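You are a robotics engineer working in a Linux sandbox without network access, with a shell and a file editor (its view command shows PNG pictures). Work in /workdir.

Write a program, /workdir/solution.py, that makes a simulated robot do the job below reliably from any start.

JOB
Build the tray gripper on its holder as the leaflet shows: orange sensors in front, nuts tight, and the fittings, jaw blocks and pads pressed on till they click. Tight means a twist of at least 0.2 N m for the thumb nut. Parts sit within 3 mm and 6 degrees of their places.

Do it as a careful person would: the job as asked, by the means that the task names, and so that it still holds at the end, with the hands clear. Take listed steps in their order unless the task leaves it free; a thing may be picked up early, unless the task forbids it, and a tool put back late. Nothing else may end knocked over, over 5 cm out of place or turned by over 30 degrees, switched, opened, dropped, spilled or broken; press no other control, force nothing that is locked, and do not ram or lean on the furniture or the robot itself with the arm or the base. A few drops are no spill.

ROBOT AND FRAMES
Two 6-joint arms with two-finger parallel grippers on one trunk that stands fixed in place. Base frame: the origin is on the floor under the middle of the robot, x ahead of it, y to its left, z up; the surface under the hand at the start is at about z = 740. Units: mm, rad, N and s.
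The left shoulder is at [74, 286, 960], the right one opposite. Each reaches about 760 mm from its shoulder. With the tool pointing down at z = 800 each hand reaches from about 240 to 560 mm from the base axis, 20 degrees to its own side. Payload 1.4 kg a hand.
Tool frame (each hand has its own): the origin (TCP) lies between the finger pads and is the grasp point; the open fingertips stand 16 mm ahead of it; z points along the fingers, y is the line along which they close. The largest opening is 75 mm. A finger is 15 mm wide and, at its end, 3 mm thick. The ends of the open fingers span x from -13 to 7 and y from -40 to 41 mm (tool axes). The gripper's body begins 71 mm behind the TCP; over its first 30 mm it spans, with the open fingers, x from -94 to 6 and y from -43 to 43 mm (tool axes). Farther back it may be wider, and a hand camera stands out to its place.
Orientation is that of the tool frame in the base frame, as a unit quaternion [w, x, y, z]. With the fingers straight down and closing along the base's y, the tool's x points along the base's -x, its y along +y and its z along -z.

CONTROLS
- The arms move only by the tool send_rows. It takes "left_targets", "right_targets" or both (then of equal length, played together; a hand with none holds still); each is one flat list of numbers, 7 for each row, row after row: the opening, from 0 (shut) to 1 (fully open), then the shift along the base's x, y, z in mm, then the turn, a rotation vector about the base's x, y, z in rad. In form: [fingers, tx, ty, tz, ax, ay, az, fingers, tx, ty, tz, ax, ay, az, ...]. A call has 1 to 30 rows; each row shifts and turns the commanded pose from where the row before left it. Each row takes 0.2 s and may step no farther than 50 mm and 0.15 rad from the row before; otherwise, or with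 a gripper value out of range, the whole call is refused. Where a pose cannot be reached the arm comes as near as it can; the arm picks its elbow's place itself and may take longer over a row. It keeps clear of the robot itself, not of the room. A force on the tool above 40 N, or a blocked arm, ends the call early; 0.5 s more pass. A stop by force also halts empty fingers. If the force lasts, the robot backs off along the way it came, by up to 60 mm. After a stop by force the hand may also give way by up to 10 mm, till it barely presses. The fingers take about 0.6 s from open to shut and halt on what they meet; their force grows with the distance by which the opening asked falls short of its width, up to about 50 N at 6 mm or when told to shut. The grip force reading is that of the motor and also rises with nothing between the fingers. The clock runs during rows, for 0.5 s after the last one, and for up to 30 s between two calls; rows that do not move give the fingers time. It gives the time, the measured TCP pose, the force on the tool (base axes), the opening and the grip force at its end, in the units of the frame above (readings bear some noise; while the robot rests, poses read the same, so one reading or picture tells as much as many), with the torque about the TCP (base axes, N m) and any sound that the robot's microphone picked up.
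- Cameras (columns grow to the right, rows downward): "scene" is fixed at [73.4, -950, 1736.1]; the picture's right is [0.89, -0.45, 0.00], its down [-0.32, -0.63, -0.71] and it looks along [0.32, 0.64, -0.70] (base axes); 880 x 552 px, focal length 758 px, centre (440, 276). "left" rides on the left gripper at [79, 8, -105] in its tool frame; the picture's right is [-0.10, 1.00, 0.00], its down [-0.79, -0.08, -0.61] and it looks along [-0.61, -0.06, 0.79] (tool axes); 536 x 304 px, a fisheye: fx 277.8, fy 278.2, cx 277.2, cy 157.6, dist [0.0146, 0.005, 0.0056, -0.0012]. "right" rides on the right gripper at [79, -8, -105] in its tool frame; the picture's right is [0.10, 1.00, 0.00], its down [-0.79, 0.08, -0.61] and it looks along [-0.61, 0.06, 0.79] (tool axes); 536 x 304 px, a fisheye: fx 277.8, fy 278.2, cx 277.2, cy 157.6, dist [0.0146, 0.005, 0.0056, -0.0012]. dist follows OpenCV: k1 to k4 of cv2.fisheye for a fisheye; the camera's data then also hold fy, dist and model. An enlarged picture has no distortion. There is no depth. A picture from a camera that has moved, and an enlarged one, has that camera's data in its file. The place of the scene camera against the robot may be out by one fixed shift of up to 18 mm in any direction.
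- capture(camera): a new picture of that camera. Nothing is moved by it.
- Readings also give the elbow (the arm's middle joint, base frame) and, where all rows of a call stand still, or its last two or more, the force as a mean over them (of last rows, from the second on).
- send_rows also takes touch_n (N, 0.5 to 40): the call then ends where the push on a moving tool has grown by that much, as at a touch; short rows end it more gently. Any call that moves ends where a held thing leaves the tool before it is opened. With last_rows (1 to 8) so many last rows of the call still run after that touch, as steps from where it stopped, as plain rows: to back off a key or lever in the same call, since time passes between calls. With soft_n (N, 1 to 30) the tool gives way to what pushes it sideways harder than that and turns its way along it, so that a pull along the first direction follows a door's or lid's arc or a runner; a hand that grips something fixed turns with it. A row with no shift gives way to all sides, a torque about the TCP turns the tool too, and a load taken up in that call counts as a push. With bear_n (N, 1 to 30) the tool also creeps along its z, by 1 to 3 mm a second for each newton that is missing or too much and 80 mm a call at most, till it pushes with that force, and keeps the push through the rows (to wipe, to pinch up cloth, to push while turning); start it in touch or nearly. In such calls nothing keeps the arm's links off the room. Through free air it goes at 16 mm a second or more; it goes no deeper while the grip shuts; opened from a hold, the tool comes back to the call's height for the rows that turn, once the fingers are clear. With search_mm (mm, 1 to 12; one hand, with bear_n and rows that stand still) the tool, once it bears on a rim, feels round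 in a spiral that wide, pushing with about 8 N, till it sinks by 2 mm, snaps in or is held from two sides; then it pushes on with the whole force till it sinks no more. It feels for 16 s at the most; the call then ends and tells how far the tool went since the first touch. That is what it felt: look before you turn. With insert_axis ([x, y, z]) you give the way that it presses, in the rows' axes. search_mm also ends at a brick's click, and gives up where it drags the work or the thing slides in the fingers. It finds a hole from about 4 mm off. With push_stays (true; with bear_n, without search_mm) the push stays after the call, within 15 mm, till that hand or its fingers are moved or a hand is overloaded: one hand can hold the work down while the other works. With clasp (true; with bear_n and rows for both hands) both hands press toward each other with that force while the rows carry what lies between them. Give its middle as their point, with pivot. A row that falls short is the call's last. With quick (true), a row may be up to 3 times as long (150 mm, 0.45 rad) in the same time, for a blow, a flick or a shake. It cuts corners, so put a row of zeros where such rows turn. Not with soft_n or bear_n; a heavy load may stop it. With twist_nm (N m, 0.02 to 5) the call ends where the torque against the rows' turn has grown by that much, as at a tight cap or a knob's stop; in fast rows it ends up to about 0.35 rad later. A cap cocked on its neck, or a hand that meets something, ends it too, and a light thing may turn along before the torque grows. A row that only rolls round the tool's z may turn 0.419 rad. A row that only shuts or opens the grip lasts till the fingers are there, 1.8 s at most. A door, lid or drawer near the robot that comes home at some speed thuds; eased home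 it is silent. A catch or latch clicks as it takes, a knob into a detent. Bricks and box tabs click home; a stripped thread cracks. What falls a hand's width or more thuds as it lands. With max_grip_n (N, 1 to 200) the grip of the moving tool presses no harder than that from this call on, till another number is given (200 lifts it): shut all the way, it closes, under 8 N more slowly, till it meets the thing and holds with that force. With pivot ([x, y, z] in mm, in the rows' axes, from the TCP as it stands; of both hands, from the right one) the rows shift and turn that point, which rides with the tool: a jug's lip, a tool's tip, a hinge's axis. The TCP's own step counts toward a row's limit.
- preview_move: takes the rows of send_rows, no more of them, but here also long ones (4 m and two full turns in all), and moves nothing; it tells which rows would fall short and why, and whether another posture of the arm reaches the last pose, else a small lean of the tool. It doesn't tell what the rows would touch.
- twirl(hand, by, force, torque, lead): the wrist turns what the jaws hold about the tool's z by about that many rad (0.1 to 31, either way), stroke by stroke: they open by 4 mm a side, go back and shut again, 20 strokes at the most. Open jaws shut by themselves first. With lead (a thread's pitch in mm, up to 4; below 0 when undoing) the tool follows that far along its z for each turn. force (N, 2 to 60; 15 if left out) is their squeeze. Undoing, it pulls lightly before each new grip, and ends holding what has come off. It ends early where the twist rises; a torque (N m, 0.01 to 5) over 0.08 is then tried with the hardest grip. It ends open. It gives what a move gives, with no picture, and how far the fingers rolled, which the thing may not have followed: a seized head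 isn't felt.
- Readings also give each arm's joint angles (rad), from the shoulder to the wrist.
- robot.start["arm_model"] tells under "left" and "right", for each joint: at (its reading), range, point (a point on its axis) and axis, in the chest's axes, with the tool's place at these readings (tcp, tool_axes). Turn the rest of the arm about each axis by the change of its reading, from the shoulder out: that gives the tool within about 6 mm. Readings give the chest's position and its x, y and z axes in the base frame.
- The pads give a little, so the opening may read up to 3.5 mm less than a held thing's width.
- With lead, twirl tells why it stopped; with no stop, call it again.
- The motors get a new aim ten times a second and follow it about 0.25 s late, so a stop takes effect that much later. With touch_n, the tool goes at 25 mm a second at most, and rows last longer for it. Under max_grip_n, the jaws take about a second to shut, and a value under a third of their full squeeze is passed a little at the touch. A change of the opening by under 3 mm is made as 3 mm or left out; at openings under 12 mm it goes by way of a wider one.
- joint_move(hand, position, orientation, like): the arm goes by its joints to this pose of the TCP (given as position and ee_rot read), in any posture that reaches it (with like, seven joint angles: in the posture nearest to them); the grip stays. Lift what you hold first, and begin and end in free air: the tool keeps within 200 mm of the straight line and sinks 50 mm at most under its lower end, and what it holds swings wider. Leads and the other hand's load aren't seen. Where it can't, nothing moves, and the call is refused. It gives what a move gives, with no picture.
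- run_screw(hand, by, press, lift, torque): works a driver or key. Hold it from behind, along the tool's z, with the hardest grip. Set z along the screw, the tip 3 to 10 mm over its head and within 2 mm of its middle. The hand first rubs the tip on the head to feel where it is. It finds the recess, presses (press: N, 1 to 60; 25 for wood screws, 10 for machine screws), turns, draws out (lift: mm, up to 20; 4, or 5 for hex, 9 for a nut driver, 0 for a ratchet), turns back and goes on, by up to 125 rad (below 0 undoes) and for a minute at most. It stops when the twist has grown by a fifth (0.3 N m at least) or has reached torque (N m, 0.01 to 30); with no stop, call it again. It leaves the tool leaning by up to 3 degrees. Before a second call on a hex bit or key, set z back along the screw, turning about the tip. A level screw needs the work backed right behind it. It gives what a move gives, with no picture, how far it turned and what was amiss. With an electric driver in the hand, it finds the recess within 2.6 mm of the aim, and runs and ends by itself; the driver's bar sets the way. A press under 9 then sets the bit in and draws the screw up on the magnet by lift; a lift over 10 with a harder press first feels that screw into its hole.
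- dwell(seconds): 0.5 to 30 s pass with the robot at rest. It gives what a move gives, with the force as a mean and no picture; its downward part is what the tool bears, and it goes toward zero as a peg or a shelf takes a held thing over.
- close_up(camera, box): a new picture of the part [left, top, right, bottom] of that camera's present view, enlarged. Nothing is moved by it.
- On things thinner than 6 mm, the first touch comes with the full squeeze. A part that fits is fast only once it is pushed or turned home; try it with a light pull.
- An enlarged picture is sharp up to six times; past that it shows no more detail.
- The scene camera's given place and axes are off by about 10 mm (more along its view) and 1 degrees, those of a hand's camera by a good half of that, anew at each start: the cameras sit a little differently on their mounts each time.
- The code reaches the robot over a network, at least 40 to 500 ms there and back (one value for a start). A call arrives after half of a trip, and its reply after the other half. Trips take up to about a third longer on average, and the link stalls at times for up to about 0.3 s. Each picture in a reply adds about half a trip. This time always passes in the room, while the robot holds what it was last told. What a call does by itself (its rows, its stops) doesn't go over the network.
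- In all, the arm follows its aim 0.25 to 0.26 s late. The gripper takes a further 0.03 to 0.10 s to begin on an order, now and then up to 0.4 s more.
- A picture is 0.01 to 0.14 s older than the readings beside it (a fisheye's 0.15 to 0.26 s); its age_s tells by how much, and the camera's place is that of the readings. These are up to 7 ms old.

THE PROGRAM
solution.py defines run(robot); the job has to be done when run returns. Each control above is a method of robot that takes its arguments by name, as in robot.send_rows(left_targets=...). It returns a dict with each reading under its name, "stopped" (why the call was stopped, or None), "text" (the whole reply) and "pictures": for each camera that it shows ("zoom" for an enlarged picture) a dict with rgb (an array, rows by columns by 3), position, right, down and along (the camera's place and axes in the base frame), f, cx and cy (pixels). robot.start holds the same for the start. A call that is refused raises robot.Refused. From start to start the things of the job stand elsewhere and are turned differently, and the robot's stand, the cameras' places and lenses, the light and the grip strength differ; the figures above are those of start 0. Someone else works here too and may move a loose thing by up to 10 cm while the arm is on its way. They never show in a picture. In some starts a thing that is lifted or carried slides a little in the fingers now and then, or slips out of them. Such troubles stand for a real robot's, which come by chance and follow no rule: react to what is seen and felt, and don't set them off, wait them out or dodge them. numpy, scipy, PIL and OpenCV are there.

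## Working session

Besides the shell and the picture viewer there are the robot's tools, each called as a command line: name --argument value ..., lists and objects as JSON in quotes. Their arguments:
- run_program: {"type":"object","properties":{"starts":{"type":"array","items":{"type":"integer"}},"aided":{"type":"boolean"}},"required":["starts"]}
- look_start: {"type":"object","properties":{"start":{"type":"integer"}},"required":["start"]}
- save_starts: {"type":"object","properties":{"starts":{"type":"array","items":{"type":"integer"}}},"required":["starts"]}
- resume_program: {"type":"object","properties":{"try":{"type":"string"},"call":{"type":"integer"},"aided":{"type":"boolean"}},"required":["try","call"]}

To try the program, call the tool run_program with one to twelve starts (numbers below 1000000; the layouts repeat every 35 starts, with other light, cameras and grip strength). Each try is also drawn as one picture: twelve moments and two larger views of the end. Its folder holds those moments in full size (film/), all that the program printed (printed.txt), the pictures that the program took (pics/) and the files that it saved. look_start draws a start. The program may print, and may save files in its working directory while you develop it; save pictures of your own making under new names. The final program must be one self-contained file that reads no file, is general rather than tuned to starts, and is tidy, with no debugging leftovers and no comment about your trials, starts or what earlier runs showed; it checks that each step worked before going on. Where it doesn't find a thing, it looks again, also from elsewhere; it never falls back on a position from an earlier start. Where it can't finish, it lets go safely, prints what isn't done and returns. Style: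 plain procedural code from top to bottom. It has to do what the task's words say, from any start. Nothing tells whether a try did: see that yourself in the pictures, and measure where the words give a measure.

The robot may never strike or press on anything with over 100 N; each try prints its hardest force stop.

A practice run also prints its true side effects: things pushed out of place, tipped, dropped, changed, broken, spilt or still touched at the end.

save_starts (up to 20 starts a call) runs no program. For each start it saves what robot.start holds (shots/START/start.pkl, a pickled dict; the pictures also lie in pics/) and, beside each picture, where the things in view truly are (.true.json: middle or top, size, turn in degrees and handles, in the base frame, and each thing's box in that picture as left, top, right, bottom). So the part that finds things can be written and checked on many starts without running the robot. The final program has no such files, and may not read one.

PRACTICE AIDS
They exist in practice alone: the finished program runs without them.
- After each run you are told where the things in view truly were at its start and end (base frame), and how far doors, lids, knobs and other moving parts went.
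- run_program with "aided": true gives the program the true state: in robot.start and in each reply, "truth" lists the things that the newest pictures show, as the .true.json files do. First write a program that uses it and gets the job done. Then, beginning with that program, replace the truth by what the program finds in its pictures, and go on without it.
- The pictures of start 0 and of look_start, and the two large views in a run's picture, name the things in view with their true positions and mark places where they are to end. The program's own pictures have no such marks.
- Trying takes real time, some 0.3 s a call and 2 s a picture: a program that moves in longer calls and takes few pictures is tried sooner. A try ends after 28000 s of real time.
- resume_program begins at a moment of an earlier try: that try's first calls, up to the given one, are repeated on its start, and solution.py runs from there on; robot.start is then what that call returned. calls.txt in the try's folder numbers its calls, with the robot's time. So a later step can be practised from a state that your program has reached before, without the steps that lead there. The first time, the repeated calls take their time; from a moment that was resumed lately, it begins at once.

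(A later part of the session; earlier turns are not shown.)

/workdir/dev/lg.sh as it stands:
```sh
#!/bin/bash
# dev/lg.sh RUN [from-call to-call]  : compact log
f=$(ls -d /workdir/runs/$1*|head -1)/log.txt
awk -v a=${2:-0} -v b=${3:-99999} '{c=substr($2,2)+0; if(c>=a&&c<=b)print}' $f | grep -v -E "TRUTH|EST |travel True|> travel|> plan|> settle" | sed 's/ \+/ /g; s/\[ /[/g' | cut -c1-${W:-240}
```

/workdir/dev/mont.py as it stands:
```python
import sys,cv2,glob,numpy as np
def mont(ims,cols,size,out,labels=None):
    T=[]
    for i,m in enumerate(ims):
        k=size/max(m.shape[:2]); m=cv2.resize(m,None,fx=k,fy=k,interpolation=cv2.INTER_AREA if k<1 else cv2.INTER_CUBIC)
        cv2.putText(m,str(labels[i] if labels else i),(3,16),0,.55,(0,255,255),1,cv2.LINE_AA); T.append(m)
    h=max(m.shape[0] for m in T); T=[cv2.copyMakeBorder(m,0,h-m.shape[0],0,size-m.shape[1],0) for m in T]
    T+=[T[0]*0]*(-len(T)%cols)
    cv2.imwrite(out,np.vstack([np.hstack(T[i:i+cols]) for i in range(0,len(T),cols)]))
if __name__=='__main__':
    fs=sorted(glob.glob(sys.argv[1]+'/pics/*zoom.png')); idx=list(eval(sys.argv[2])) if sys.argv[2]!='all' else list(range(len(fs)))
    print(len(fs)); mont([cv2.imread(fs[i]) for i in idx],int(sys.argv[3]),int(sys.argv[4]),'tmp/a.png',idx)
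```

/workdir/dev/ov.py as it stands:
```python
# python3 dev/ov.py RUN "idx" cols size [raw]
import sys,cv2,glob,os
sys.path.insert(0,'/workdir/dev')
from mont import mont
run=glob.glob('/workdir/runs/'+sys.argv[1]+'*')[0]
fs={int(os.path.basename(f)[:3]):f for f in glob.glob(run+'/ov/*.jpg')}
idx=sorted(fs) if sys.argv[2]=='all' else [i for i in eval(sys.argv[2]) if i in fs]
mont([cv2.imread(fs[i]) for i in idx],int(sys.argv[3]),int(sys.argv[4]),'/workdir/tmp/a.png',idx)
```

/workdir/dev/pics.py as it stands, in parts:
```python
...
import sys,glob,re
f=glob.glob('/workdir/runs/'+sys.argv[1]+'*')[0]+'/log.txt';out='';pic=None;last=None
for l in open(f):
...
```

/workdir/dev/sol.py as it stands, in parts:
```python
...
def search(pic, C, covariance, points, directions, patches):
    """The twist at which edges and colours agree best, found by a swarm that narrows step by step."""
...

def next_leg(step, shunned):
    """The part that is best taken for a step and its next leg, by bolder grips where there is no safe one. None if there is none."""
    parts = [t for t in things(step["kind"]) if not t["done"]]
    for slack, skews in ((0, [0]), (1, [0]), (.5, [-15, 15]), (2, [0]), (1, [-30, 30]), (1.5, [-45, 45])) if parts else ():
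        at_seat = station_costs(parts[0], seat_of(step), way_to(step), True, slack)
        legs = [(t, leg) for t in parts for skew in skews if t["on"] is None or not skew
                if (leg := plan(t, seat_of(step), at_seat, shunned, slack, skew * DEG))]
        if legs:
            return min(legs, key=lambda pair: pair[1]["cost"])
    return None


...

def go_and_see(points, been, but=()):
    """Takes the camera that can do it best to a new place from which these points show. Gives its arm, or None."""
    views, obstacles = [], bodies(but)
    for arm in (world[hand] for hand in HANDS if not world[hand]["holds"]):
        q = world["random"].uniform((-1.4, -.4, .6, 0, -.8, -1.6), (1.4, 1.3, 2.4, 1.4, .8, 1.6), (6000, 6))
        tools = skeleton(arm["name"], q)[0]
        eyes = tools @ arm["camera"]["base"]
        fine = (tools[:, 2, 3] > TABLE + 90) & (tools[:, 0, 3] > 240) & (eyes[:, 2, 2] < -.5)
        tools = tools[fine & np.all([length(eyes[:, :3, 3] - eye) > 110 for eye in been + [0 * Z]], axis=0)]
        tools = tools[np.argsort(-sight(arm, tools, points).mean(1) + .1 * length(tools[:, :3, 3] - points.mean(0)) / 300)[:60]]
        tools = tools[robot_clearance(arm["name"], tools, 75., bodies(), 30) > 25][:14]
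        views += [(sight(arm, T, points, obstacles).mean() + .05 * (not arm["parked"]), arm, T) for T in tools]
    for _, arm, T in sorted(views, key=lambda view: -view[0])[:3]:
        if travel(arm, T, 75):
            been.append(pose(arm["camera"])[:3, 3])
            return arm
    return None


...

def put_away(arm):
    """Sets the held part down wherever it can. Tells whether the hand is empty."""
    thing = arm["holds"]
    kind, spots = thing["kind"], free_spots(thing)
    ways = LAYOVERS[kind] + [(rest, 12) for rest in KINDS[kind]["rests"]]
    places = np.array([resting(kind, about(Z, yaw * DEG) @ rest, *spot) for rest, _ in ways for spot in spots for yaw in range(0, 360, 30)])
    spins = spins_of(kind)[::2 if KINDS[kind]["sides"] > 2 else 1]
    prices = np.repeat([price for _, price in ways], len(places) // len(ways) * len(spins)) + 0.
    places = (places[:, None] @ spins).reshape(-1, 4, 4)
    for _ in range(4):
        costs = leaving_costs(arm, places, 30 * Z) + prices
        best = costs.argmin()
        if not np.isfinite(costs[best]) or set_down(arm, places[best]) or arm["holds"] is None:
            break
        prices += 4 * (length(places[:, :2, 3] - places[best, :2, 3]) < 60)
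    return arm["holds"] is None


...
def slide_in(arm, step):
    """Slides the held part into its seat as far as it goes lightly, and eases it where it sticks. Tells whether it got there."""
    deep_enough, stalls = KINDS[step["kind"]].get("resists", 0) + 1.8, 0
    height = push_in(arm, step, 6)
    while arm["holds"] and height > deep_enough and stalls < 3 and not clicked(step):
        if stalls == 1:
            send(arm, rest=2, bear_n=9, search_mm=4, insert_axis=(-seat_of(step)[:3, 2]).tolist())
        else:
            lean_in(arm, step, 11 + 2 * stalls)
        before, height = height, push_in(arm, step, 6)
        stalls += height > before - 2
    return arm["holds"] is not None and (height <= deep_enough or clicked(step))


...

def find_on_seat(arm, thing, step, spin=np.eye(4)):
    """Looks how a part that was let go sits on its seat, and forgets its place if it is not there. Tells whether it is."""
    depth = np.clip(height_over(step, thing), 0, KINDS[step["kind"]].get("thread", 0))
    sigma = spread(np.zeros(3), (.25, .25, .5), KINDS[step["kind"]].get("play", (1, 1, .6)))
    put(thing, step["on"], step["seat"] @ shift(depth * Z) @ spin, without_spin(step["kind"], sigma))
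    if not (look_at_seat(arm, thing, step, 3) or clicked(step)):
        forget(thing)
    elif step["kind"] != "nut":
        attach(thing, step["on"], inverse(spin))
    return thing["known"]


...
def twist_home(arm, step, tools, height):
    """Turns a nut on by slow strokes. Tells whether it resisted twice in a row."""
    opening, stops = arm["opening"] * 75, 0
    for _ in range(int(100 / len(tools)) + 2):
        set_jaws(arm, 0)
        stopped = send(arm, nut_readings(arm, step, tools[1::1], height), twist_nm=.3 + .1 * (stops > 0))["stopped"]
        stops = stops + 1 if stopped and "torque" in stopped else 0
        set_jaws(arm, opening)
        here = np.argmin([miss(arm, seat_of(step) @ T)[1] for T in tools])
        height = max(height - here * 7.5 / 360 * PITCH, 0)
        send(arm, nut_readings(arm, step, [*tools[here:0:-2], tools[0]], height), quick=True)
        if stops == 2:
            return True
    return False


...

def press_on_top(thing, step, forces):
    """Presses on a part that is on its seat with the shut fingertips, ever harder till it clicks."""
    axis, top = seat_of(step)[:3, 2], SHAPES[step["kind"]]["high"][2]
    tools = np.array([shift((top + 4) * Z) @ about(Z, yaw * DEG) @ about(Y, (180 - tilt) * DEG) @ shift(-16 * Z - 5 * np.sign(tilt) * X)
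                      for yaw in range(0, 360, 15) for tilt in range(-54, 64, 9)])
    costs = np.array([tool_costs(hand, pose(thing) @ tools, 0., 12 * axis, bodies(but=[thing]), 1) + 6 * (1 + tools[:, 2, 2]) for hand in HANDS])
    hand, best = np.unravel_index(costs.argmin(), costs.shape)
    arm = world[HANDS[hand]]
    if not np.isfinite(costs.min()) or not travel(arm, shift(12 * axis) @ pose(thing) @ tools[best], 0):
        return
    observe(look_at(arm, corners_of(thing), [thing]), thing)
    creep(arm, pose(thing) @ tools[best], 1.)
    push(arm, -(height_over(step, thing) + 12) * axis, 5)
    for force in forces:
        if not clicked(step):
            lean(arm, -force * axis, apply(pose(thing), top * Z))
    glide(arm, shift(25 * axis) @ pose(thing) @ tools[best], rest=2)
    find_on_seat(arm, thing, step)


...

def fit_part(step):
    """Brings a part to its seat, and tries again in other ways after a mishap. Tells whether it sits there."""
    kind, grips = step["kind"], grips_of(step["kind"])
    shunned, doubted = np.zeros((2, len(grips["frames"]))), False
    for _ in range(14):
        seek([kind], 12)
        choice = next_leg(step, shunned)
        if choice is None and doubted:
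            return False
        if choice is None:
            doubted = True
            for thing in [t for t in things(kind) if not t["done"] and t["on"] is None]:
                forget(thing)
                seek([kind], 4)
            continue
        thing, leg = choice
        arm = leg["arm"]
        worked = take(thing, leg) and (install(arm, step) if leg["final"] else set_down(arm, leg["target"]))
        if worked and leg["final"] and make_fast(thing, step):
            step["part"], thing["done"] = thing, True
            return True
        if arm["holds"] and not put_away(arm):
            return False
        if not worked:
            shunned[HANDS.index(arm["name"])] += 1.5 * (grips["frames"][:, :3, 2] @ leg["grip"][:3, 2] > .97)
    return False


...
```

```bash
cd /workdir; cat > dev/sm.py <<'E'
# one line per step: python3 dev/sm.py RUN... 
import sys,glob,re
for run in sys.argv[1:]:
  for d in sorted(glob.glob('/workdir/runs/'+run+'*')):
    print('==',d.split('/')[-1]);out='';t0=0;pic=0;bad=False;kind=''
    for l in open(d+'/log.txt'):
        w=l.split()
        if len(w)<4 or not w[1].startswith('c'):
            if 'Error' in l: out+=' !!'+l.strip()
            continue
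        if w[2]=='PIC': pic=w[3]
        if 'heard' in l and w[2].startswith('send'): out+=' <'+re.search(r"'heard': '([^']*)",l).group(1)+'>'
        if 'heard' in l and w[2]=='TEXT' and 'heard: snap' not in l: out+=' <T '+l.split('heard')[1][:25].strip()+'>'
        if 'search_mm' in l: out+=' FEEL'
        if w[2].startswith('send') and re.search(r'row \d+:|stopped',l) and 'TOUCH' not in l and 'search_mm' not in l and 'twist_nm' not in l: out+=' STOP('+w[1]+' '+l.split('gap')[1][10:70].strip()+')'
        if w[2]=='>':
            if w[3]=='fit_part': kind=w[4];t0=float(w[0]);out=f'{w[4]} {w[1]} p{pic}:'
            if w[3] in('forget','put_away','press_on_top','go_and_see'): out+=' '+w[3].upper()+('('+w[4]+' '+w[1]+')' if w[3]=='forget' else '')
        if w[2]=='<':
            f,r=w[3],w[4] if len(w)>4 else ''
            if f=='next_leg': out+=' NONE' if r=='None' else ' ['+re.sub(r'.*cost(\S+) (\w)\w* w\S+ sl(\S+) sk(\S+) (\S+) (final)?.*',lambda m:f"{m[2]} {m[5]}{' sl'+m[3] if m[3]!='0' else ''}{' sk'+m[4] if m[4]!='0' else ''}{'' if m[6] else ' LAY'}",l.strip())+']'
            elif f=='lean_in': out+=' L'+r[:4]
            elif f=='push_in': out+=' p'+r[:4]
            elif f=='find_on_seat': out+=' @'+re.sub(r'\s+',' ',l.split(r,1)[1].strip()).replace('[ ','[').replace(' yaw',' y').replace(' tilt',' t')+('' if r=='True' else ' NOTSEEN')
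            elif f=='settle' and kind: out+=' FOUND'
            elif f=='survey': print('survey',w[0],'p',pic,out);out=''
            elif f=='fit_part': print(out,'' if r=='True' else 'FAILED',f'{float(w[0])-t0:.0f}s');out=''
            elif r in('False','None') and f not in('forget','settle','press_on_top','fit_part'): out+=f' !{f}({w[1]})'
        if w[2]=='missing': print(out,l.split(None,2)[2].strip(),w[0]+'s')
E
python3 dev/sm.py 019
```

```text
== 019_start2
survey 59.5 p 20 
dowel c29 p20: [r t18s0>t18s0] !check_load(c42) L12.1 L12.7 L12.3 L9.07 L12.2 L6.82 p2.48 L-0.1 p0.21 @[-0. 0.1 0.3] y0.0 t0.3  98s
dowel c79 p27: [l t18s0>t18s0] L12.8 L10.6 L8.27 p-0.5 @[0.1 -0. 0.3] y0.0 t0.5  58s
adapter c110 p34: [r t36s0>t36s0 sl0.5 sk15] L48.8 p-0.6 @[0.3 0. -0.1] y-0.1 t0.2  59s
head c133 p41: [l t18s0>t18s0] L40.0 p28.4 L27.4 p27.4 FEEL p-1.0 @[-0.3 0.2 -0.3] y-0.0 t0.4  110s
nut c163 p48: [r t18s0>t18s0] L13.6 L14.2 L14.3 L8.41 p7.31 @[0. 0.1 6.5] y54.4 t0.2  230s
nut c233 p60: [l t9s0>t9s0] L7.63 p5.43 @[0.1 -0.1 5.6] y-82.2 t0.3  194s
fitting c289 p72: [r t18s0>t18s0] L7.25 p1.7 L0.17 L-0.6 <snap> L-2.5 @[0. -0. -0.] y0.0 t0.4  82s
fitting c319 p79: [r t18s0>t18s0] L8.46 p1.0 L0.54 L0.62 <snap> L-1.6 @[0. -0. 0.] y0.0 t0.5  70s
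jaw c347 p86: [l t27s0>t27s0] L4.66 p-0.5 L-1.1 <snap> L-2.5 @[0.2 0.1 -0.1] y-0.8 t0.4  76s
jaw c375 p93: [l t36s0>t-54s0 LAY] [l t-27s0>t63s0] L5.08 p0.3 L-0.3 L-1.5 L-2.4 <snap> L-4.7 @[0.3 0. -1.1] y-1.0 t1.9  140s
buffer c422 p104: [r t27s0>t27s0] L7.07 p-0.2 @[-0. -0.1 -0.1] y-0.0 t0.5  59s
buffer c446 p111: [r t45s0>t45s0] L6.42 p0.82 @[-0. 0. 0.1] y-0.0 t0.3  58s
sensor c467 p118: [r t9s0>t9s0] L4.82 p1.15 @[-0.5 -0.2 1.5] y-0.0 t1.0  50s
sensor c487 p125: [r t26s0>t27s0] L7.63 p0.1 @[0. -0. 0.2] y0.0 t0.4  48s
plate c509 p132: [r t18s2>t18s0] L13.8 p-1.8 @[-0.1 0. -0.2] y-0.2 t0.6  63s
plate c531 p139: [r t45s2>t45s0] L15.4 p0.93 @[-0. 0. -0.4] y-0.2 t1.0  64s
pin c553 p146: [r t0s0>t0s0] !check_load(c567) L24.8 L16.2 p-0.6 GO_AND_SEE @[-0. -0.1 0.3] y-0.0 t1.6  106s
pin c584 p155: [r t-18s15>t-75s75] !check_load(c596) !check_load(c598) L16.4 p-0.3 @[-0. 0. 0.] y0.0 t0.5  77s
pad c607 p162: [r t27s0>t27s0] L3.68 p1.36 L0.14 <snap> L-1.5 @[0.1 0.1 0.3] y-0.5 t0.5  88s
pad c633 p169: [r t45s0>t44s1] L2.55 p1.49 L1.59 <snap> L-1.9 @[-0. 0.4 0.1] y0.1 t1.7  97s
 missing [] 1886.7s
== 019_start3
survey 58.7 p 24 
dowel c34 p24: [r t9s0>t9s0] L6.93 p0.65 @[0. -0. 0.2] y0.0 t0.4  38s
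dowel c57 p31: [r t27s0>t27s0] !check_load(c68) L13.6 L13.6 L12.5 L5.92 p2.0 L2.06 p1.74 @[0. 0.1 0.5] y-0.0 t0.7  64s
adapter c93 p38: [l t0s0>t0s0] STOP(c102 row 3: the held thing left the tool [reset]) FORGET(adapter c102) !take(c102) GO_AND_SEE FOUND [l t0s0>t0s0] L50.4 p1.19 @[-0.3 0.2 -0.2] y0.1 t0.1  62s
head c127 p49: [l t-18s0>t-18s0] L39.7 p-0.3 @[-0.1 -0.1 0.2] y-0.2 t0.4  50s
nut c150 p56: [r t9s0>t9s0] L9.43 p5.93 @[0.1 0.2 6.4] y69.2 t0.2  179s
nut c207 p68: [l t9s0>t9s0] STOP(c218 row 5: the held thing left the tool [reset]) FORGET(nut c218) !travel(c218) !bring(c218) GO_AND_SEE GO_AND_SEE GO_AND_SEE !look_at_seat(c229) FORGET(nut c229) @[-427.9 -52.1 -734.6] y1.0 t0.0 NOTSEEN !install(c229) GO_AND_SEE GO_AND_SEE GO_AND_SEE FOUND [r t27s0>t27s0] L8.25 p6.05 @[0. 0.3 6.5] y14.7 t0.2  257s
fitting c293 p93: [r t9s0>t9s0] L11.4 L11.4 L8.02 p1.91 L0.67 L-0.4 <snap> L-1.8 @[0. -0. 0.] y-0.0 t0.3  82s
fitting c330 p100: [r t18s0>t18s0] L11.0 L12.2 L11.0 L11.3 L12.0 L11.3 L11.9 !find_mouth(c378) p11.7 L11.2 p11.5 FEEL p11.7 L11.1 p12.3 !slide_in(c387) L10.8 L5.95 p0.89 L-0.0 L-0.0 <snap> L-2.8 @[0. -0. 0.1] y0.0 t0.5  202s
jaw c412 p110: [l t36s0>t-54s0 LAY] [l t-27s0>t63s0] L2.37 p0.59 L0.09 L-0.2 <snap> L-2.1 @[0. -0.2 0. ] y1.0 t0.4  109s
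jaw c455 p121: [l t-27s0>t63s0 sl0.5 sk15 LAY] [l t-54s0>t36s0] L5.94 L5.66 p0.76 L-0.3 <snap> L-1.4 @[0.3 -0.1 -0.3] y-0.2 t0.1  113s
buffer c503 p132: [r t18s0>t18s0] L11.3 L11.6 L6.24 p0.42 @[-0. 0. -0.] y0.0 t0.2  71s
buffer c536 p139: [r t36s0>t36s0] L9.37 p2.04 L-0.9 p-0.2 @[0.1 -0.1 -0.1] y0.0 t0.4  50s
sensor c560 p146: [r t9s0>t9s1] L7.8 p-0.0 @[0. -0. 0.2] y-0.0 t0.5  38s
sensor c582 p153: [r t18s0>t18s0] L9.13 p-0.0 @[0. -0.1 -0. ] y-0.0 t0.4  43s
plate c605 p160: [r t18s1>t17s0] L15.0 p-1.0 @[-0. 0. -0.1] y-0.0 t0.9  48s
plate c628 p167: [r t45s2>t45s0] L13.9 p0.47 @[-0. 0. -0.3] y-0.3 t0.8  54s
pin c650 p174: [r t-39s30>t-51s45] !check_load(c663) L22.4 L23.4 L22.4 L20.9 p2.76 L0.87 p0.48 @[0. -0. 1.1] y0.0 t1.0  115s
pin c691 p181: [l t52s30>t60s45] !check_load(c706) L21.4 p-0.9 @[0.1 0.1 0.2] y-0.0 t1.3  75s
pad c716 p188: [r t18s0>t18s1] L5.84 p1.39 L0.37 <snap> L-1.4 @[0.1 0.2 0.1] y-0.0 t1.4  74s
pad c743 p195: [r t18s0>t18s0 LAY] STOP(c752 row 27: the held thing left the tool [reset]) FORGET(pad c752) !travel(c752) !set_down(c752) GO_AND_SEE FOUND [l t18s0>t18s1] L9.49 L10.4 L4.81 p-0.0 L-0.2 <snap> L-1.7 @[-0.5 1.8 0.1] y-0.5 t2.6  144s
 missing [] 1927.5s
```

View /workdir/runs/019_start2/film.png

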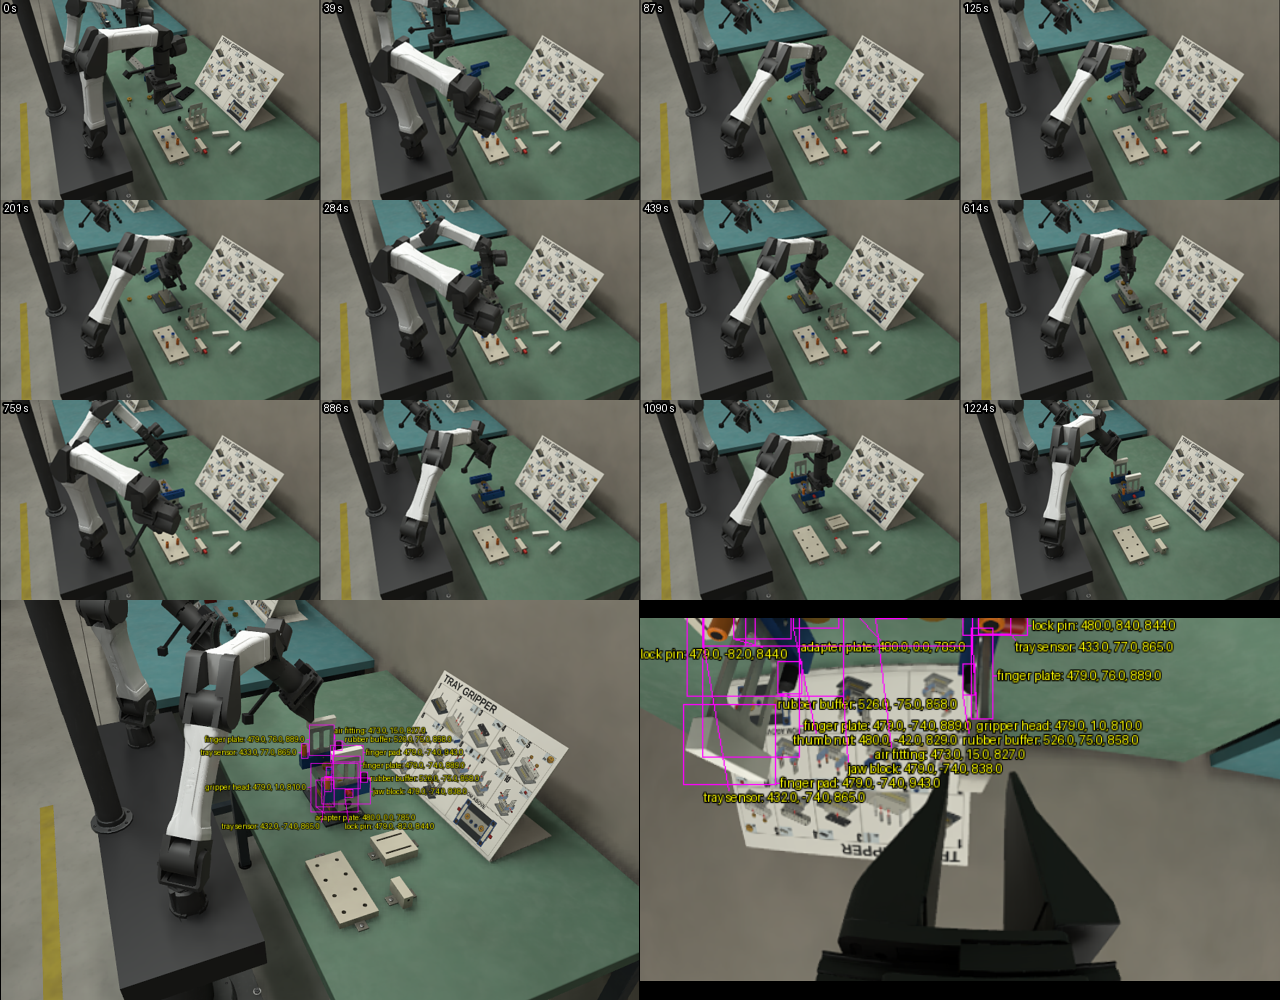

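```bash
cd /workdir; W=200 dev/lg.sh 019_start3 338 405 | grep -v -E "> lean_in|n3 o0|n2 o0|n1 o0" | cut -c7-185 | head -90
```

```text
 c338 > check_load right [295.01 -212.66 803.58] right
 c339 PIC 103 r zoom f991
 c339 fit rack n26 e0.62 c1.00 s2.3 [-0.3 0.4 0.1] 0.2deg
 c339 fit rack wobble n26 e0.69 c1.00 s1.8 [0.3 -0.5 1.6] 0.2deg
 c339 fit sensor n38 e0.71 c1.00 s1.5 [-0.1 -0.2 0.4] 0.1deg
 c339 fit fitting n45 e1.00 c1.00 s2.6 [-0.3 0.4 0.4] 0.4deg
 c339 < check_load True 
 c339 < take True 
 c339 > install right fitting
 c339 > bring right fitting
 c340 send_ r n13 o0 [118.3 275.2 84. ] -> t561.3 [420.4, 73.0, 890.4] F [-0.7, -1.4, -0.1] T [0.02, 0.0, 0.04] gap 13.8 59.4 
 c340 > check_load right [[410.41 46.18 822.6 ]
 c341 PIC 104 r zoom f976
 c341 fit holder n16 e1.00 c1.00 s3.2 [-0.5 0.4 0.9] 0.3deg
 c341 fit head n69 e0.77 c1.00 s7.5 [0.5 0.1 -0.9] 0.1deg
 c341 fit fitting n46 e0.91 c1.00 s5.0 [0.2 -0.7 0.6] 0.6deg
 c341 fit nut n52 e0.92 c1.00 s1.4 [0.1 -0.2 0. ] 0.5deg
 c341 fit fitting n44 e1.00 c0.67 s0.4 [-0. 0. 0.] 0.3deg
 c341 < check_load True 
 c341 > check_load right [[410.42 46.26 822.55]
 c342 PIC 105 l zoom f1191
 c342 fit holder n61 e0.61 c0.97 s1.0 [-0.1 -0.2 -0.1] 0.1deg
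 c342 fit holder wobble n60 e0.68 c0.97 s0.4 [0.1 -0.7 -0.3] 0.1deg
 c342 fit stand n31 e0.84 c1.00 s1.5 [0.5 0.6 -0.3] 0.3deg
 c342 fit head n237 e0.68 c1.00 s1.2 [0.1 -0.4 0.1] 0.1deg
 c342 fit plate n62 e0.77 c1.00 s1.4 [-0.4 -0.2 0. ] 0.3deg
 c342 fit plate n83 e0.76 c1.00 s0.6 [-0.1 -0.3 -0.1] 0.3deg
 c342 fit fitting n37 e0.62 c1.00 s2.2 [0.1 0.2 -0.6] 1.1deg
 c342 < check_load True 
 c342 < bring [0. 0. 0.] yaw90.0 tilt0.0 
 c343 > check_load right [[410.44 46.19 822.57]
 c344 PIC 106 r zoom f993
 c344 fit head n59 e0.85 c1.00 s0.3 [-0. 0.3 -0.1] 0.1deg
 c344 fit head wobble n59 e0.85 c1.00 s0.1 [-0. 0.3 -0.2] 0.2deg
 c344 fit fitting n58 e0.97 c1.00 s1.2 [-0.1 -0.5 0.7] 0.4deg
 c344 fit nut n24 e0.92 c1.00 s0.9 [-0.2 0. 0.1] 0.3deg
 c344 fit fitting n42 e0.98 c0.71 s0.2 [-0. 0. 0.1] 0.3deg
 c344 < check_load True 
 c344 > find_mouth right fitting [0. 0. 0.] yaw90.0 tilt0.0
 c347 send_ r n7 o0 [-2.3 -3. -9.3] -> t568.0 [422.7, 70.7, 860.5] F [-0.4, -0.1, 4.0] T [-0.01, -0.01, 0.02] gap 13.8 59.5 
 c348 < lean_in 11.09 [-0.3 1.6 11.1] yaw89.8 tilt0.4
 c352 send_ r n7 o0 [-2.3 -2.8 -9.2] -> t574.2 [423.6, 68.8, 860.7] F [-2.0, -1.2, 5.7] T [0.0, 0.04, -0.03] gap 13.8 59.1 
 c353 < lean_in 12.2 [1.5 -0.5 12.2] yaw90.2 tilt0.1
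 c357 send_ r n7 o0 [-2.2 -3. -9.3] -> t580.3 [421.0, 70.6, 861.0] F [0.3, -0.3, 8.6] T [-0.02, 0.0, 0.04] gap 13.8 58.9 
 c358 < lean_in 11.09 [-1.2 0.4 11.1] yaw89.9 tilt0.3
 c362 send_ r n7 o0 [-2.3 -3. -9.3] -> t586.2 [422.0, 67.5, 860.9] F [-0.1, -0.2, 5.2] T [-0.02, 0.05, 0.01] gap 13.8 58.9 
 c363 < lean_in 11.37 [-0.5 -2.4 11.4] yaw90.4 tilt0.3
 c367 send_ r n7 o0 [-2.3 -2.9 -9.3] -> t592.2 [422.9, 71.4, 861.3] F [-2.0, -1.7, 5.0] T [0.0, 0.02, 0.03] gap 13.8 59.5 
 c368 < lean_in 12.03 [0.7 0.9 12. ] yaw90.1 tilt0.4
 c372 send_ r n7 o0 [-2.2 -2.9 -9.2] -> t598.1 [421.2, 69.7, 861.1] F [0.9, 1.2, 6.9] T [-0.01, 0.04, -0.01] gap 13.8 59.3 
 c373 < lean_in 11.31 [-1. 1.1 11.3] yaw89.5 tilt0.3
 c377 send_ r n7 o0 [-2.3 -3. -9.3] -> t604.0 [421.9, 68.4, 860.7] F [0.2, 0.1, 7.6] T [-0.02, 0.04, -0.01] gap 13.8 59.3 
 c378 < lean_in 11.9 [-0.1 -1.3 11.9] yaw89.9 tilt0.4
 c378 < find_mouth False 
 c378 > slide_in right fitting
 c378 > push_in right fitting 6
 c379 send_ r n8 o0 [-0.1 0. -23.1] {'touch_n': 6} -> t606.4 [422.3, 68.8, 862.0] F [0.5, 0.9, 2.4] T [-0.01, 0.04, 0.02] gap 13.8 59.1 row 3: TOUCH 
 c379 < push_in 11.79 [-0.6 -1.2 11.8] yaw89.9 tilt0.4
 c380 send_ r n5 o0 [-3.7 -4.8 -8.2] -> t608.0 [422.4, 68.1, 860.4] F [-0.3, 1.4, 9.9] T [-0.01, 0.06, -0.01] gap 13.8 59.1 
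 c381 < lean_in 11.23 [-0.1 -2. 11.2] yaw89.9 tilt0.6
 c381 > push_in right fitting 6
 c382 send_ r n8 o0 [-0.1 0. -22.4] {'touch_n': 6} -> t610.4 [422.5, 68.3, 861.6] F [-1.5, -2.0, -0.8] T [0.03, 0.04, 0.02] gap 13.8 58.8 row 3: TOUCH 
 c382 < push_in 11.52 [0. -2.2 11.5] yaw89.9 tilt0.7
 c383 TEXT the right tool went since the first touch: [0.0, -0.1, 0.0]
 c383 > push_in right fitting 6
 c384 send_ r n7 o0 [-0.1 0. -20.9] {'touch_n': 6} -> t628.7 [422.1, 67.7, 862.4] F [-2.0, -0.4, -0.6] T [0.01, 0.01, 0.01] gap 13.8 59.2 row 3: TOUCH 
 c384 < push_in 11.71 [0.1 -2.7 11.7] yaw89.3 tilt0.5
 c385 send_ r n6 o0 [-5.5 -6.6 -11.2] -> t630.5 [422.4, 66.5, 859.3] F [0.7, 0.1, 13.9] T [0.02, 0.06, -0.03] gap 13.8 58.5 
 c386 send_ r n4 o0 [5.8 5.4 8.1] -> t631.9 [423.3, 66.3, 861.2] F [-1.5, -1.3, 1.0] T [-0.02, -0.01, -0.02] gap 13.8 58.2 
 c386 < lean_in 11.16 [0.3 -3.7 11.2] yaw90.1 tilt0.7
 c386 > push_in right fitting 6
 c387 send_ r n8 o0 [-0.1 0. -22.4] {'touch_n': 6} -> t632.9 [422.8, 66.5, 862.4] F [1.3, 1.5, 1.0] T [0.0, 0.04, 0.02] gap 13.8 58.8 row 2: TOUCH 
 c387 < push_in 12.39 [-0.3 -3.5 12.4] yaw90.2 tilt0.7
 c387 < slide_in False 
 c388 > bring right fitting
 c389 > check_load right [[410.45 46.2 822.57]
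 c390 PIC 107 r zoom f980
 c390 fit holder n17 e1.00 c1.00 s5.9 [-1.9 1.9 0.3] 0.5deg
 c390 fit head n42 e0.69 c1.00 s6.0 [0.4 0.4 -1.2] 0.2deg
 c390 fit fitting n58 e0.93 c1.00 s1.5 [0.2 -0.3 0.8] 0.2deg
 c390 fit nut n36 e0.92 c1.00 s0.5 [0.1 0.1 -0.1] 0.2deg
 c390 fit fitting n44 e1.00 c0.71 s0.2 [0. -0.2 0.1] 0.1deg
 c390 < check_load True 
 c390 > check_load right [[410.46 46.24 822.55]
 c391 PIC 108 l zoom f1191
 c391 fit holder n62 e0.60 c0.97 s0.8 [-0.1 -0.2 -0.1] 0.0deg
 c391 fit holder wobble n61 e0.62 c0.97 s0.2 [0.1 -0.7 -0.3] 0.1deg
 c391 fit stand n31 e0.84 c1.00 s0.7 [0.1 0.2 -0.1] 0.2deg
 c391 fit head n239 e0.72 c0.96 s1.2 [-0. -0.2 0.1] 0.1deg
 c391 fit plate n61 e0.82 c1.00 s1.6 [-0.4 -0.1 0.1] 0.2deg
```

```bash
cd /workdir; W=200 dev/lg.sh 019_start3 392 412 | grep -E "< lean_in|< push_in|fit |PIC" | cut -c7-185 | head -24; grep -h "< lean_in" runs/019_start*/log.txt | awk '{$1="";$2="";$3="";$4=""; print}' | sed 's/\[ /[/; s/yaw.*//' | tr '\n' ';' | cut -c1-10 >/dev/null; python3 dev/ov.py 019_start3 "[104,106,107,109]" 2 700
```

```text
 c393 PIC 109 r zoom f993
 c393 fit holder n15 e1.00 c1.00 s10.7 [-1. 0.9 0.2] 0.3deg
 c393 fit head n55 e0.76 c1.00 s5.3 [0.3 0. 0.5] 0.1deg
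 c393 fit fitting n58 e0.95 c1.00 s5.6 [0. -0. 0.9] 0.4deg
 c393 fit nut n17 e0.88 c0.67 s1.1 [-0.1 0. 0.2] 0.2deg
 c393 fit fitting n41 e0.93 c0.70 s0.1 [0. -0.1 -0. ] 0.1deg
 c397 < lean_in 10.84 [-0.5 1.3 10.8] yaw90.1 tilt0.2
 c402 < lean_in 5.95 [0.4 -0.2 5.9] yaw90.1 tilt0.3
 c403 < push_in 0.89 [0.1 -0.1 0.9] yaw90.2 tilt0.4
 c405 < lean_in -0.06 [-0.4 0.2 -0.1] yaw89.9 tilt0.3
 c407 < lean_in -0.0 [0.5 -0. -0. ] yaw89.9 tilt0.3
 c409 < lean_in -2.88 [-0.5 0. -2.9] yaw89.8 tilt1.0
 c412 PIC 110 r zoom f986
 c412 fit holder n22 e1.00 c1.00 s2.7 [-0.1 -0.2 0.9] 0.2deg
 c412 fit head n65 e0.82 c1.00 s3.9 [0.3 0.3 -0.7] 0.1deg
 c412 fit fitting n58 e0.93 c0.96 s3.6 [0.1 -0.7 0.4] 0.4deg
 c412 fit nut n28 e1.00 c1.00 s0.8 [0.1 -0.1 -0. ] 0.2deg
 c412 fit nut n55 e0.95 c1.00 s0.1 [-0. -0.1 0.1] 0.1deg
 c412 fit fitting n59 e0.88 c1.00 s1.1 [0. -0.6 0.6] 1.5deg
```

View /workdir/tmp/a.png

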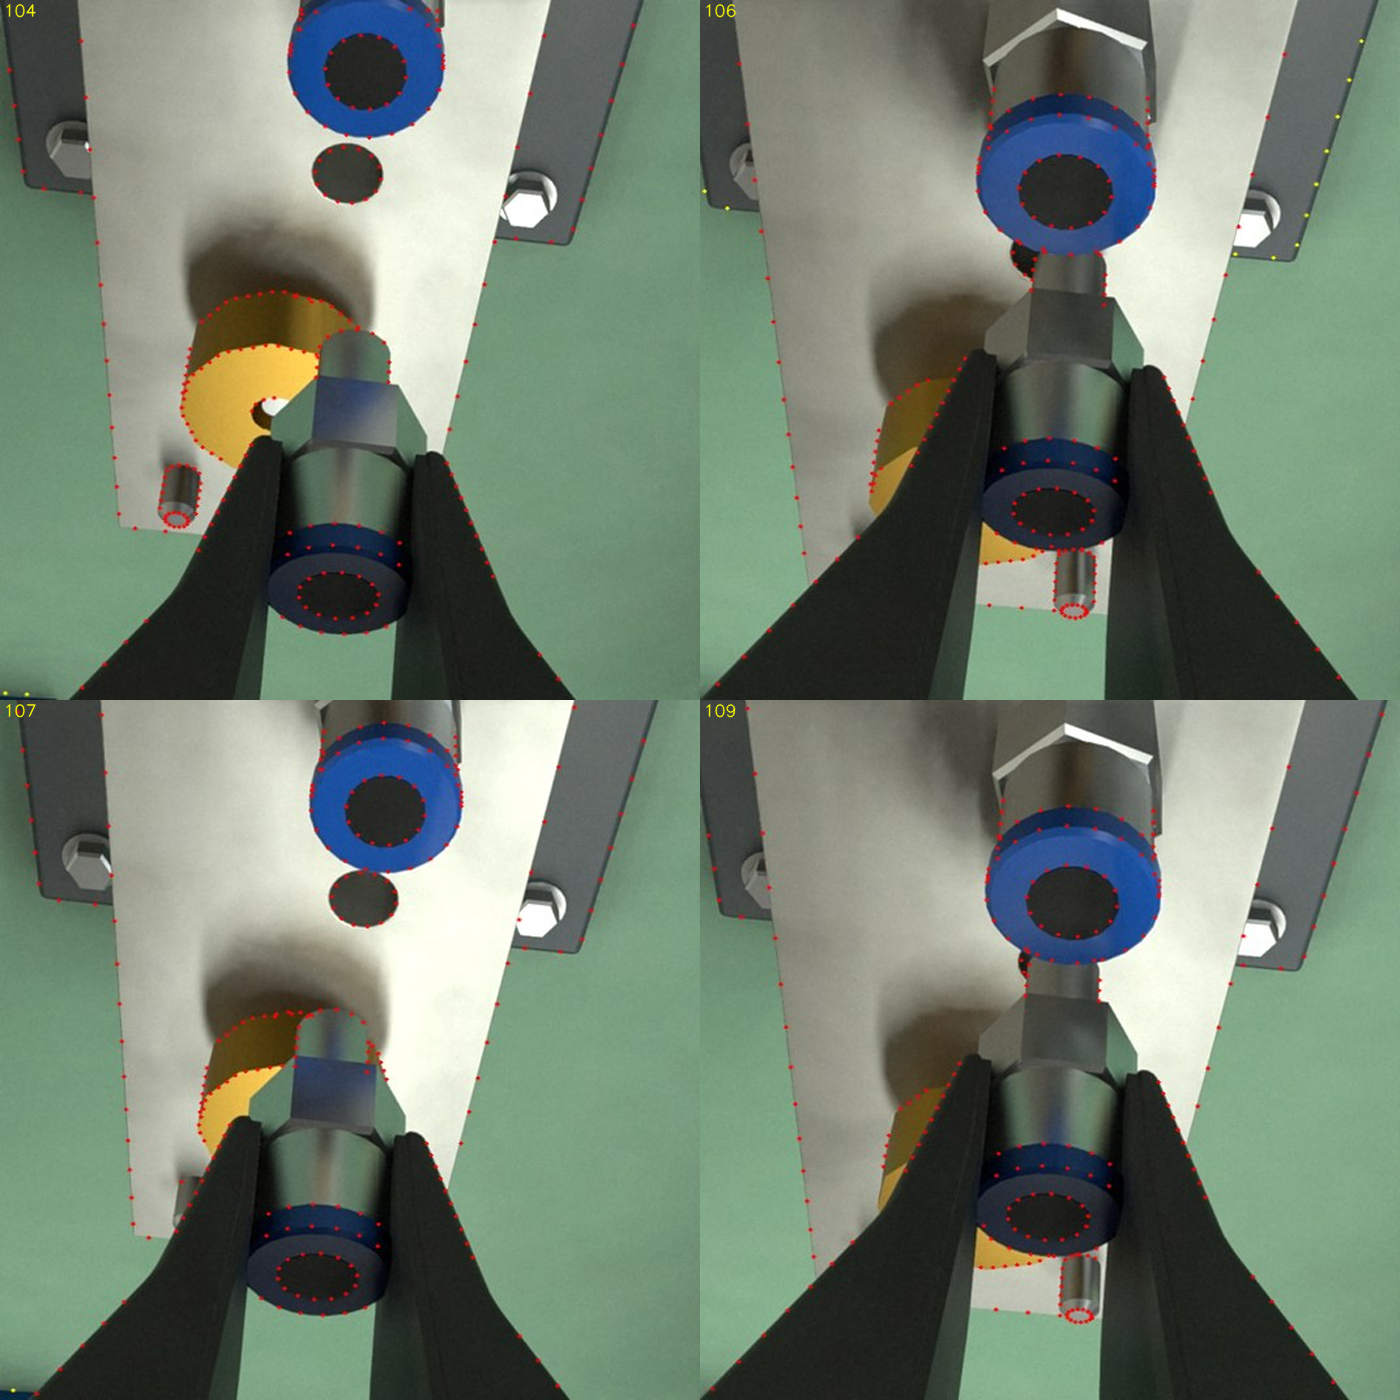

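```bash
cd /workdir; cat > dev/pk.py <<'E'
import sys,glob,re
for d in sorted(glob.glob('/workdir/runs/'+sys.argv[1]+'*')):
    on=False
    for l in open(d+'/log.txt'):
        w=l.split()
        if len(w)<5: continue
        if w[2:4]==['>','find_mouth']: on=True;out=f'{w[4][0]} {w[5]:8s}'
        if on and w[2:4]==['>','lean'] : out+=' ('+l.split('AT')[1].strip()+')' if 'AT' in l else ''
        if on and w[2]=='AT': out+=' '+re.sub(r'\s+',' ',l.split('AT')[1].strip()).replace('[ ','[')+'>'
        if on and w[2:4]==['<','lean_in']: out+=' '+re.sub(r'\s+',' ',l[l.index('['):l.index(']')+1]).replace('[ ','[')
        if on and w[2:4]==['<','find_mouth']: on=False;print(out)
E
python3 dev/pk.py 019; W=200 dev/lg.sh 019_start3 343 358 | grep send_ | cut -c7-150
```

```text
r dowel    [1.4 -0.1 12.2] [1.4 0.4 12.7] [-1.7 1.4 12.3] [-1.3 -1. 9.1] [0.7 1.4 12.2] [-1.1 -0.2 6.8]
l dowel    [0.9 0.1 12.9] [0.8 -0.7 10.7] [0.3 2.4 8.3]
r adapter  [-1.1 -1.6 48.8]
l head     [-0.5 0.3 40.1]
r nut      [-1.6 -0.3 13.7] [3.2 0.3 14.3] [-1.8 -0.4 14.4] [-0.9 -1.1 8.4]
l nut      [-0.4 1.3 7.6]
r fitting  [-0.1 -1. 7.3]
r fitting  [-0.1 -1. 8.5]
l jaw      [1. 0.5 4.7]
l jaw      [-0.6 -0.9 5.1]
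r buffer   [-0.5 0. 7.1]
r buffer   [-0.3 0.2 6.4]
r sensor   [-0.9 0.4 4.8]
r sensor   [-0.8 -0.8 7.6]
r plate    [-0.9 0.3 13.8]
r plate    [-0.7 -0.7 15.5]
r pin      [-2.9 -1.8 24.9] [-0.2 1.5 16.3]
r pin      [-0.6 1. 16.5]
r pad      [-1.4 -1.1 3.7]
r pad      [-1.9 0.7 2.5]
r dowel    [-1.2 -0.2 6.9]
r dowel    [1.5 1. 13.6] [1.4 1.1 13.7] [-0.3 2.2 12.5] [-1.9 -0.6 5.9]
l adapter  [-1.2 -2.2 50.5]
l head     [-0.1 0.3 39.7]
r nut      [0.1 1.6 9.4]
r nut      [-1.5 1.4 8.2]
r fitting  [0.3 -1.2 11.4] [1.5 0.8 11.4] [-0.6 1.3 8. ]
r fitting  [-0.3 1.6 11.1] [1.5 -0.5 12.2] [-1.2 0.4 11.1] [-0.5 -2.4 11.4] [0.7 0.9 12. ] [-1. 1.1 11.3] [-0.1 -1.3 11.9]
r fitting  [-0.5 1.3 10.8] [0.4 -0.2 5.9]
l jaw      [-0.4 -1.4 2.4]
l jaw      [1.1 0. 5.9] [1.4 0.5 5.7]
r buffer   [0. -1.1 11.4] [1.2 -0.2 11.6] [-1.9 0.5 6.2]
r buffer   [-1.3 1.7 9.4]
r sensor   [-0.3 1.2 7.8]
r sensor   [0.3 0.7 9.1]
r plate    [-1.2 0.3 15. ]
r plate    [-1.6 1.5 14. ]
r pin      [-0.6 -0.3 22.4] [2.3 -0.7 23.4] [-0.3 0.8 22.5] [-1.6 0.7 20.9]
l pin      [-0.3 -0.2 21.4]
r pad      [-0.8 -0.4 5.8]
l pad      [0.8 0. 9.5] [1.4 -1.4 10.4] [-1.7 3.3 4.8]
 c343 send_ r n3 o0 [2. -1.7 -24.8] -> t563.5 [420.8, 70.6, 863.5] F [1.0, 1.4, -0.8] T [-0.01, 0.03, 0.02] gap 13.8 58.8 
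 c345 send_ r n2 o0 [1.9 0.3 1.2] -> t565.0 [423.0, 71.5, 865.5] F [-0.8, -0.8, 0.0] T [-0.01, 0.0, -0.01] gap 13.8 58.6 
 c346 send_ r n2 o0 [-0.3 -1. -0.5] -> t566.0 [423.9, 70.2, 866.2] F [1.9, 0.7, 0.5] T [-0.02, 0.01, 0.0] gap 13.8 58.9 
 c347 send_ r n7 o0 [-2.3 -3. -9.3] -> t568.0 [422.7, 70.7, 860.5] F [-0.4, -0.1, 4.0] T [-0.01, -0.01, 0.02] gap 13.8 59.5 
 c348 send_ r n3 o0 [1.1 3.5 3.6] -> t569.5 [422.5, 71.4, 861.3] F [1.0, 2.0, 3.0] T [-0.01, 0.02, -0.01] gap 13.8 59.0 
 c349 send_ r n1 o0 [0. -0. 3.9] -> t570.2 [422.4, 71.3, 862.5] F [0.6, 0.2, 0.7] T [0.01, 0.03, -0.01] gap 13.8 59.2 
 c350 send_ r n2 o0 [2. -1.4 2.1] -> t571.2 [424.4, 70.8, 865.7] F [-1.6, -0.6, 0.6] T [0.0, 0.02, 0.0] gap 13.8 59.3 
 c351 send_ r n2 o0 [-0.1 -0.5 -0.7] -> t572.2 [423.3, 69.0, 863.4] F [0.7, 0.8, 0.2] T [-0.01, 0.0, -0.01] gap 13.8 58.6 
 c352 send_ r n7 o0 [-2.3 -2.8 -9.2] -> t574.2 [423.6, 68.8, 860.7] F [-2.0, -1.2, 5.7] T [0.0, 0.04, -0.03] gap 13.8 59.1 
 c353 send_ r n3 o0 [2.6 2.6 6.5] -> t575.4 [424.5, 69.1, 862.4] F [-1.1, -1.2, -0.3] T [0.01, -0.02, -0.01] gap 13.8 58.6 
 c354 send_ r n1 o0 [0. -0. 2.8] -> t576.2 [425.2, 69.8, 865.0] F [-2.0, -1.0, 0.1] T [0.0, -0.01, 0.0] gap 13.8 59.1 
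 c355 send_ r n2 o0 [-3.1 1.4 -0.6] -> t577.3 [421.9, 70.7, 864.0] F [1.5, 2.4, 0.5] T [-0.02, 0.02, 0.0] gap 13.8 59.0 
 c356 send_ r n2 o0 [-0.3 0.9 0.6] -> t578.3 [421.7, 71.4, 865.1] F [-0.3, -1.2, -0.5] T [-0.04, 0.01, 0.01] gap 13.8 59.2 
 c357 send_ r n7 o0 [-2.2 -3. -9.3] -> t580.3 [421.0, 70.6, 861.0] F [0.3, -0.3, 8.6] T [-0.02, 0.0, 0.04] gap 13.8 58.9 
 c358 send_ r n3 o0 [1.5 2.2 5.2] -> t581.5 [421.6, 70.2, 861.9] F [-1.7, -0.7, 0.0] T [0.02, 0.0, -0.01] gap 13.8 58.6 
```

```bash
cd /workdir; (W=200 dev/lg.sh 019_start2 39 44; W=200 dev/lg.sh 019_start2 566 569;  W=200 dev/lg.sh 019_start2 595 598; W=200 dev/lg.sh 019_start3 66 70; W=200 dev/lg.sh 019_start3 662 665 ) | grep -E "PIC|fit (dowel|pin)|< check" | cut -c7-100 | awk '/PIC/{printf "\n"} {printf "%s |", $0}' | sed 's/c[0-9]* //g; s/fit //g; s/< check_load//g' | cut -c1-260
```

```text
PIC 24 r zoom f975 |dowel n29 e0.93 c1.00 s0.2 [-0.1 -0.2 0.1] 0.3deg | True  |
PIC 25 l zoom f1297 |dowel n22 e0.50 c1.00 s1.6 [0. 0.5 -0.8] 0.2deg | False  |
PIC 26 r zoom f990 |dowel n29 e1.00 c1.00 s0.4 [-0.1 -0.1 0.1] 0.2deg | True  |
 PIC 152 r zoom f978 |  False  |
 PIC 159 r zoom f863 | pin n68 e0.87 c0.75 s1.6 [0.4 0.1 -0.2] 0.7deg |  True  |
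 PIC 160 l zoom f1331 |  False  |
 PIC 161 r zoom f976 | pin n48 e0.96 c0.45 s0.3 [0. -0.1 -0. ] 0.5deg | pin wide n48 e0.79 c0.67 s2.1 [-1.6 0.1 0.5] 7.8deg | pin wide n41 e0.83 c0.67 s1.1 [-0. 0.6 -0. ] 6.6deg |  False  |
 PIC 35 r zoom f968 | dowel n46 e0.91 c1.00 s0.5 [-0.1 -0.2 0.4] 0.2deg | dowel n32 e0.94 c1.00 s0.6 [0.2 0.1 -0.1] 0.1deg |  True  |
 PIC 36 l zoom f1197 |  False  |
 PIC 37 r zoom f980 | dowel n46 e0.87 c1.00 s0.5 [-0.1 -0. 0.3] 0.3deg | dowel n32 e0.84 c1.00 s0.3 [0.1 0.1 -0.2] 0.1deg | dowel wide n31 e0.87 c1.00 s0.3 [0.5 0.3 -0.4] 0.5deg | dowel wide n31 e0.90 c1.00 s0.1 [0.6 0.3 -0.5] 0.5deg |  True  |
 PIC 178 r zoom f832 | pin n61 e0.89 c1.00 s0.1 [0. -0. 0.] 0.1deg |  True  |
 PIC 179 l zoom f1029 |  False  |
 PIC 180 r zoom f975 | pin n60 e0.88 c1.00 s0.2 [-0. 0. -0.] 0.1deg |  True  |
```

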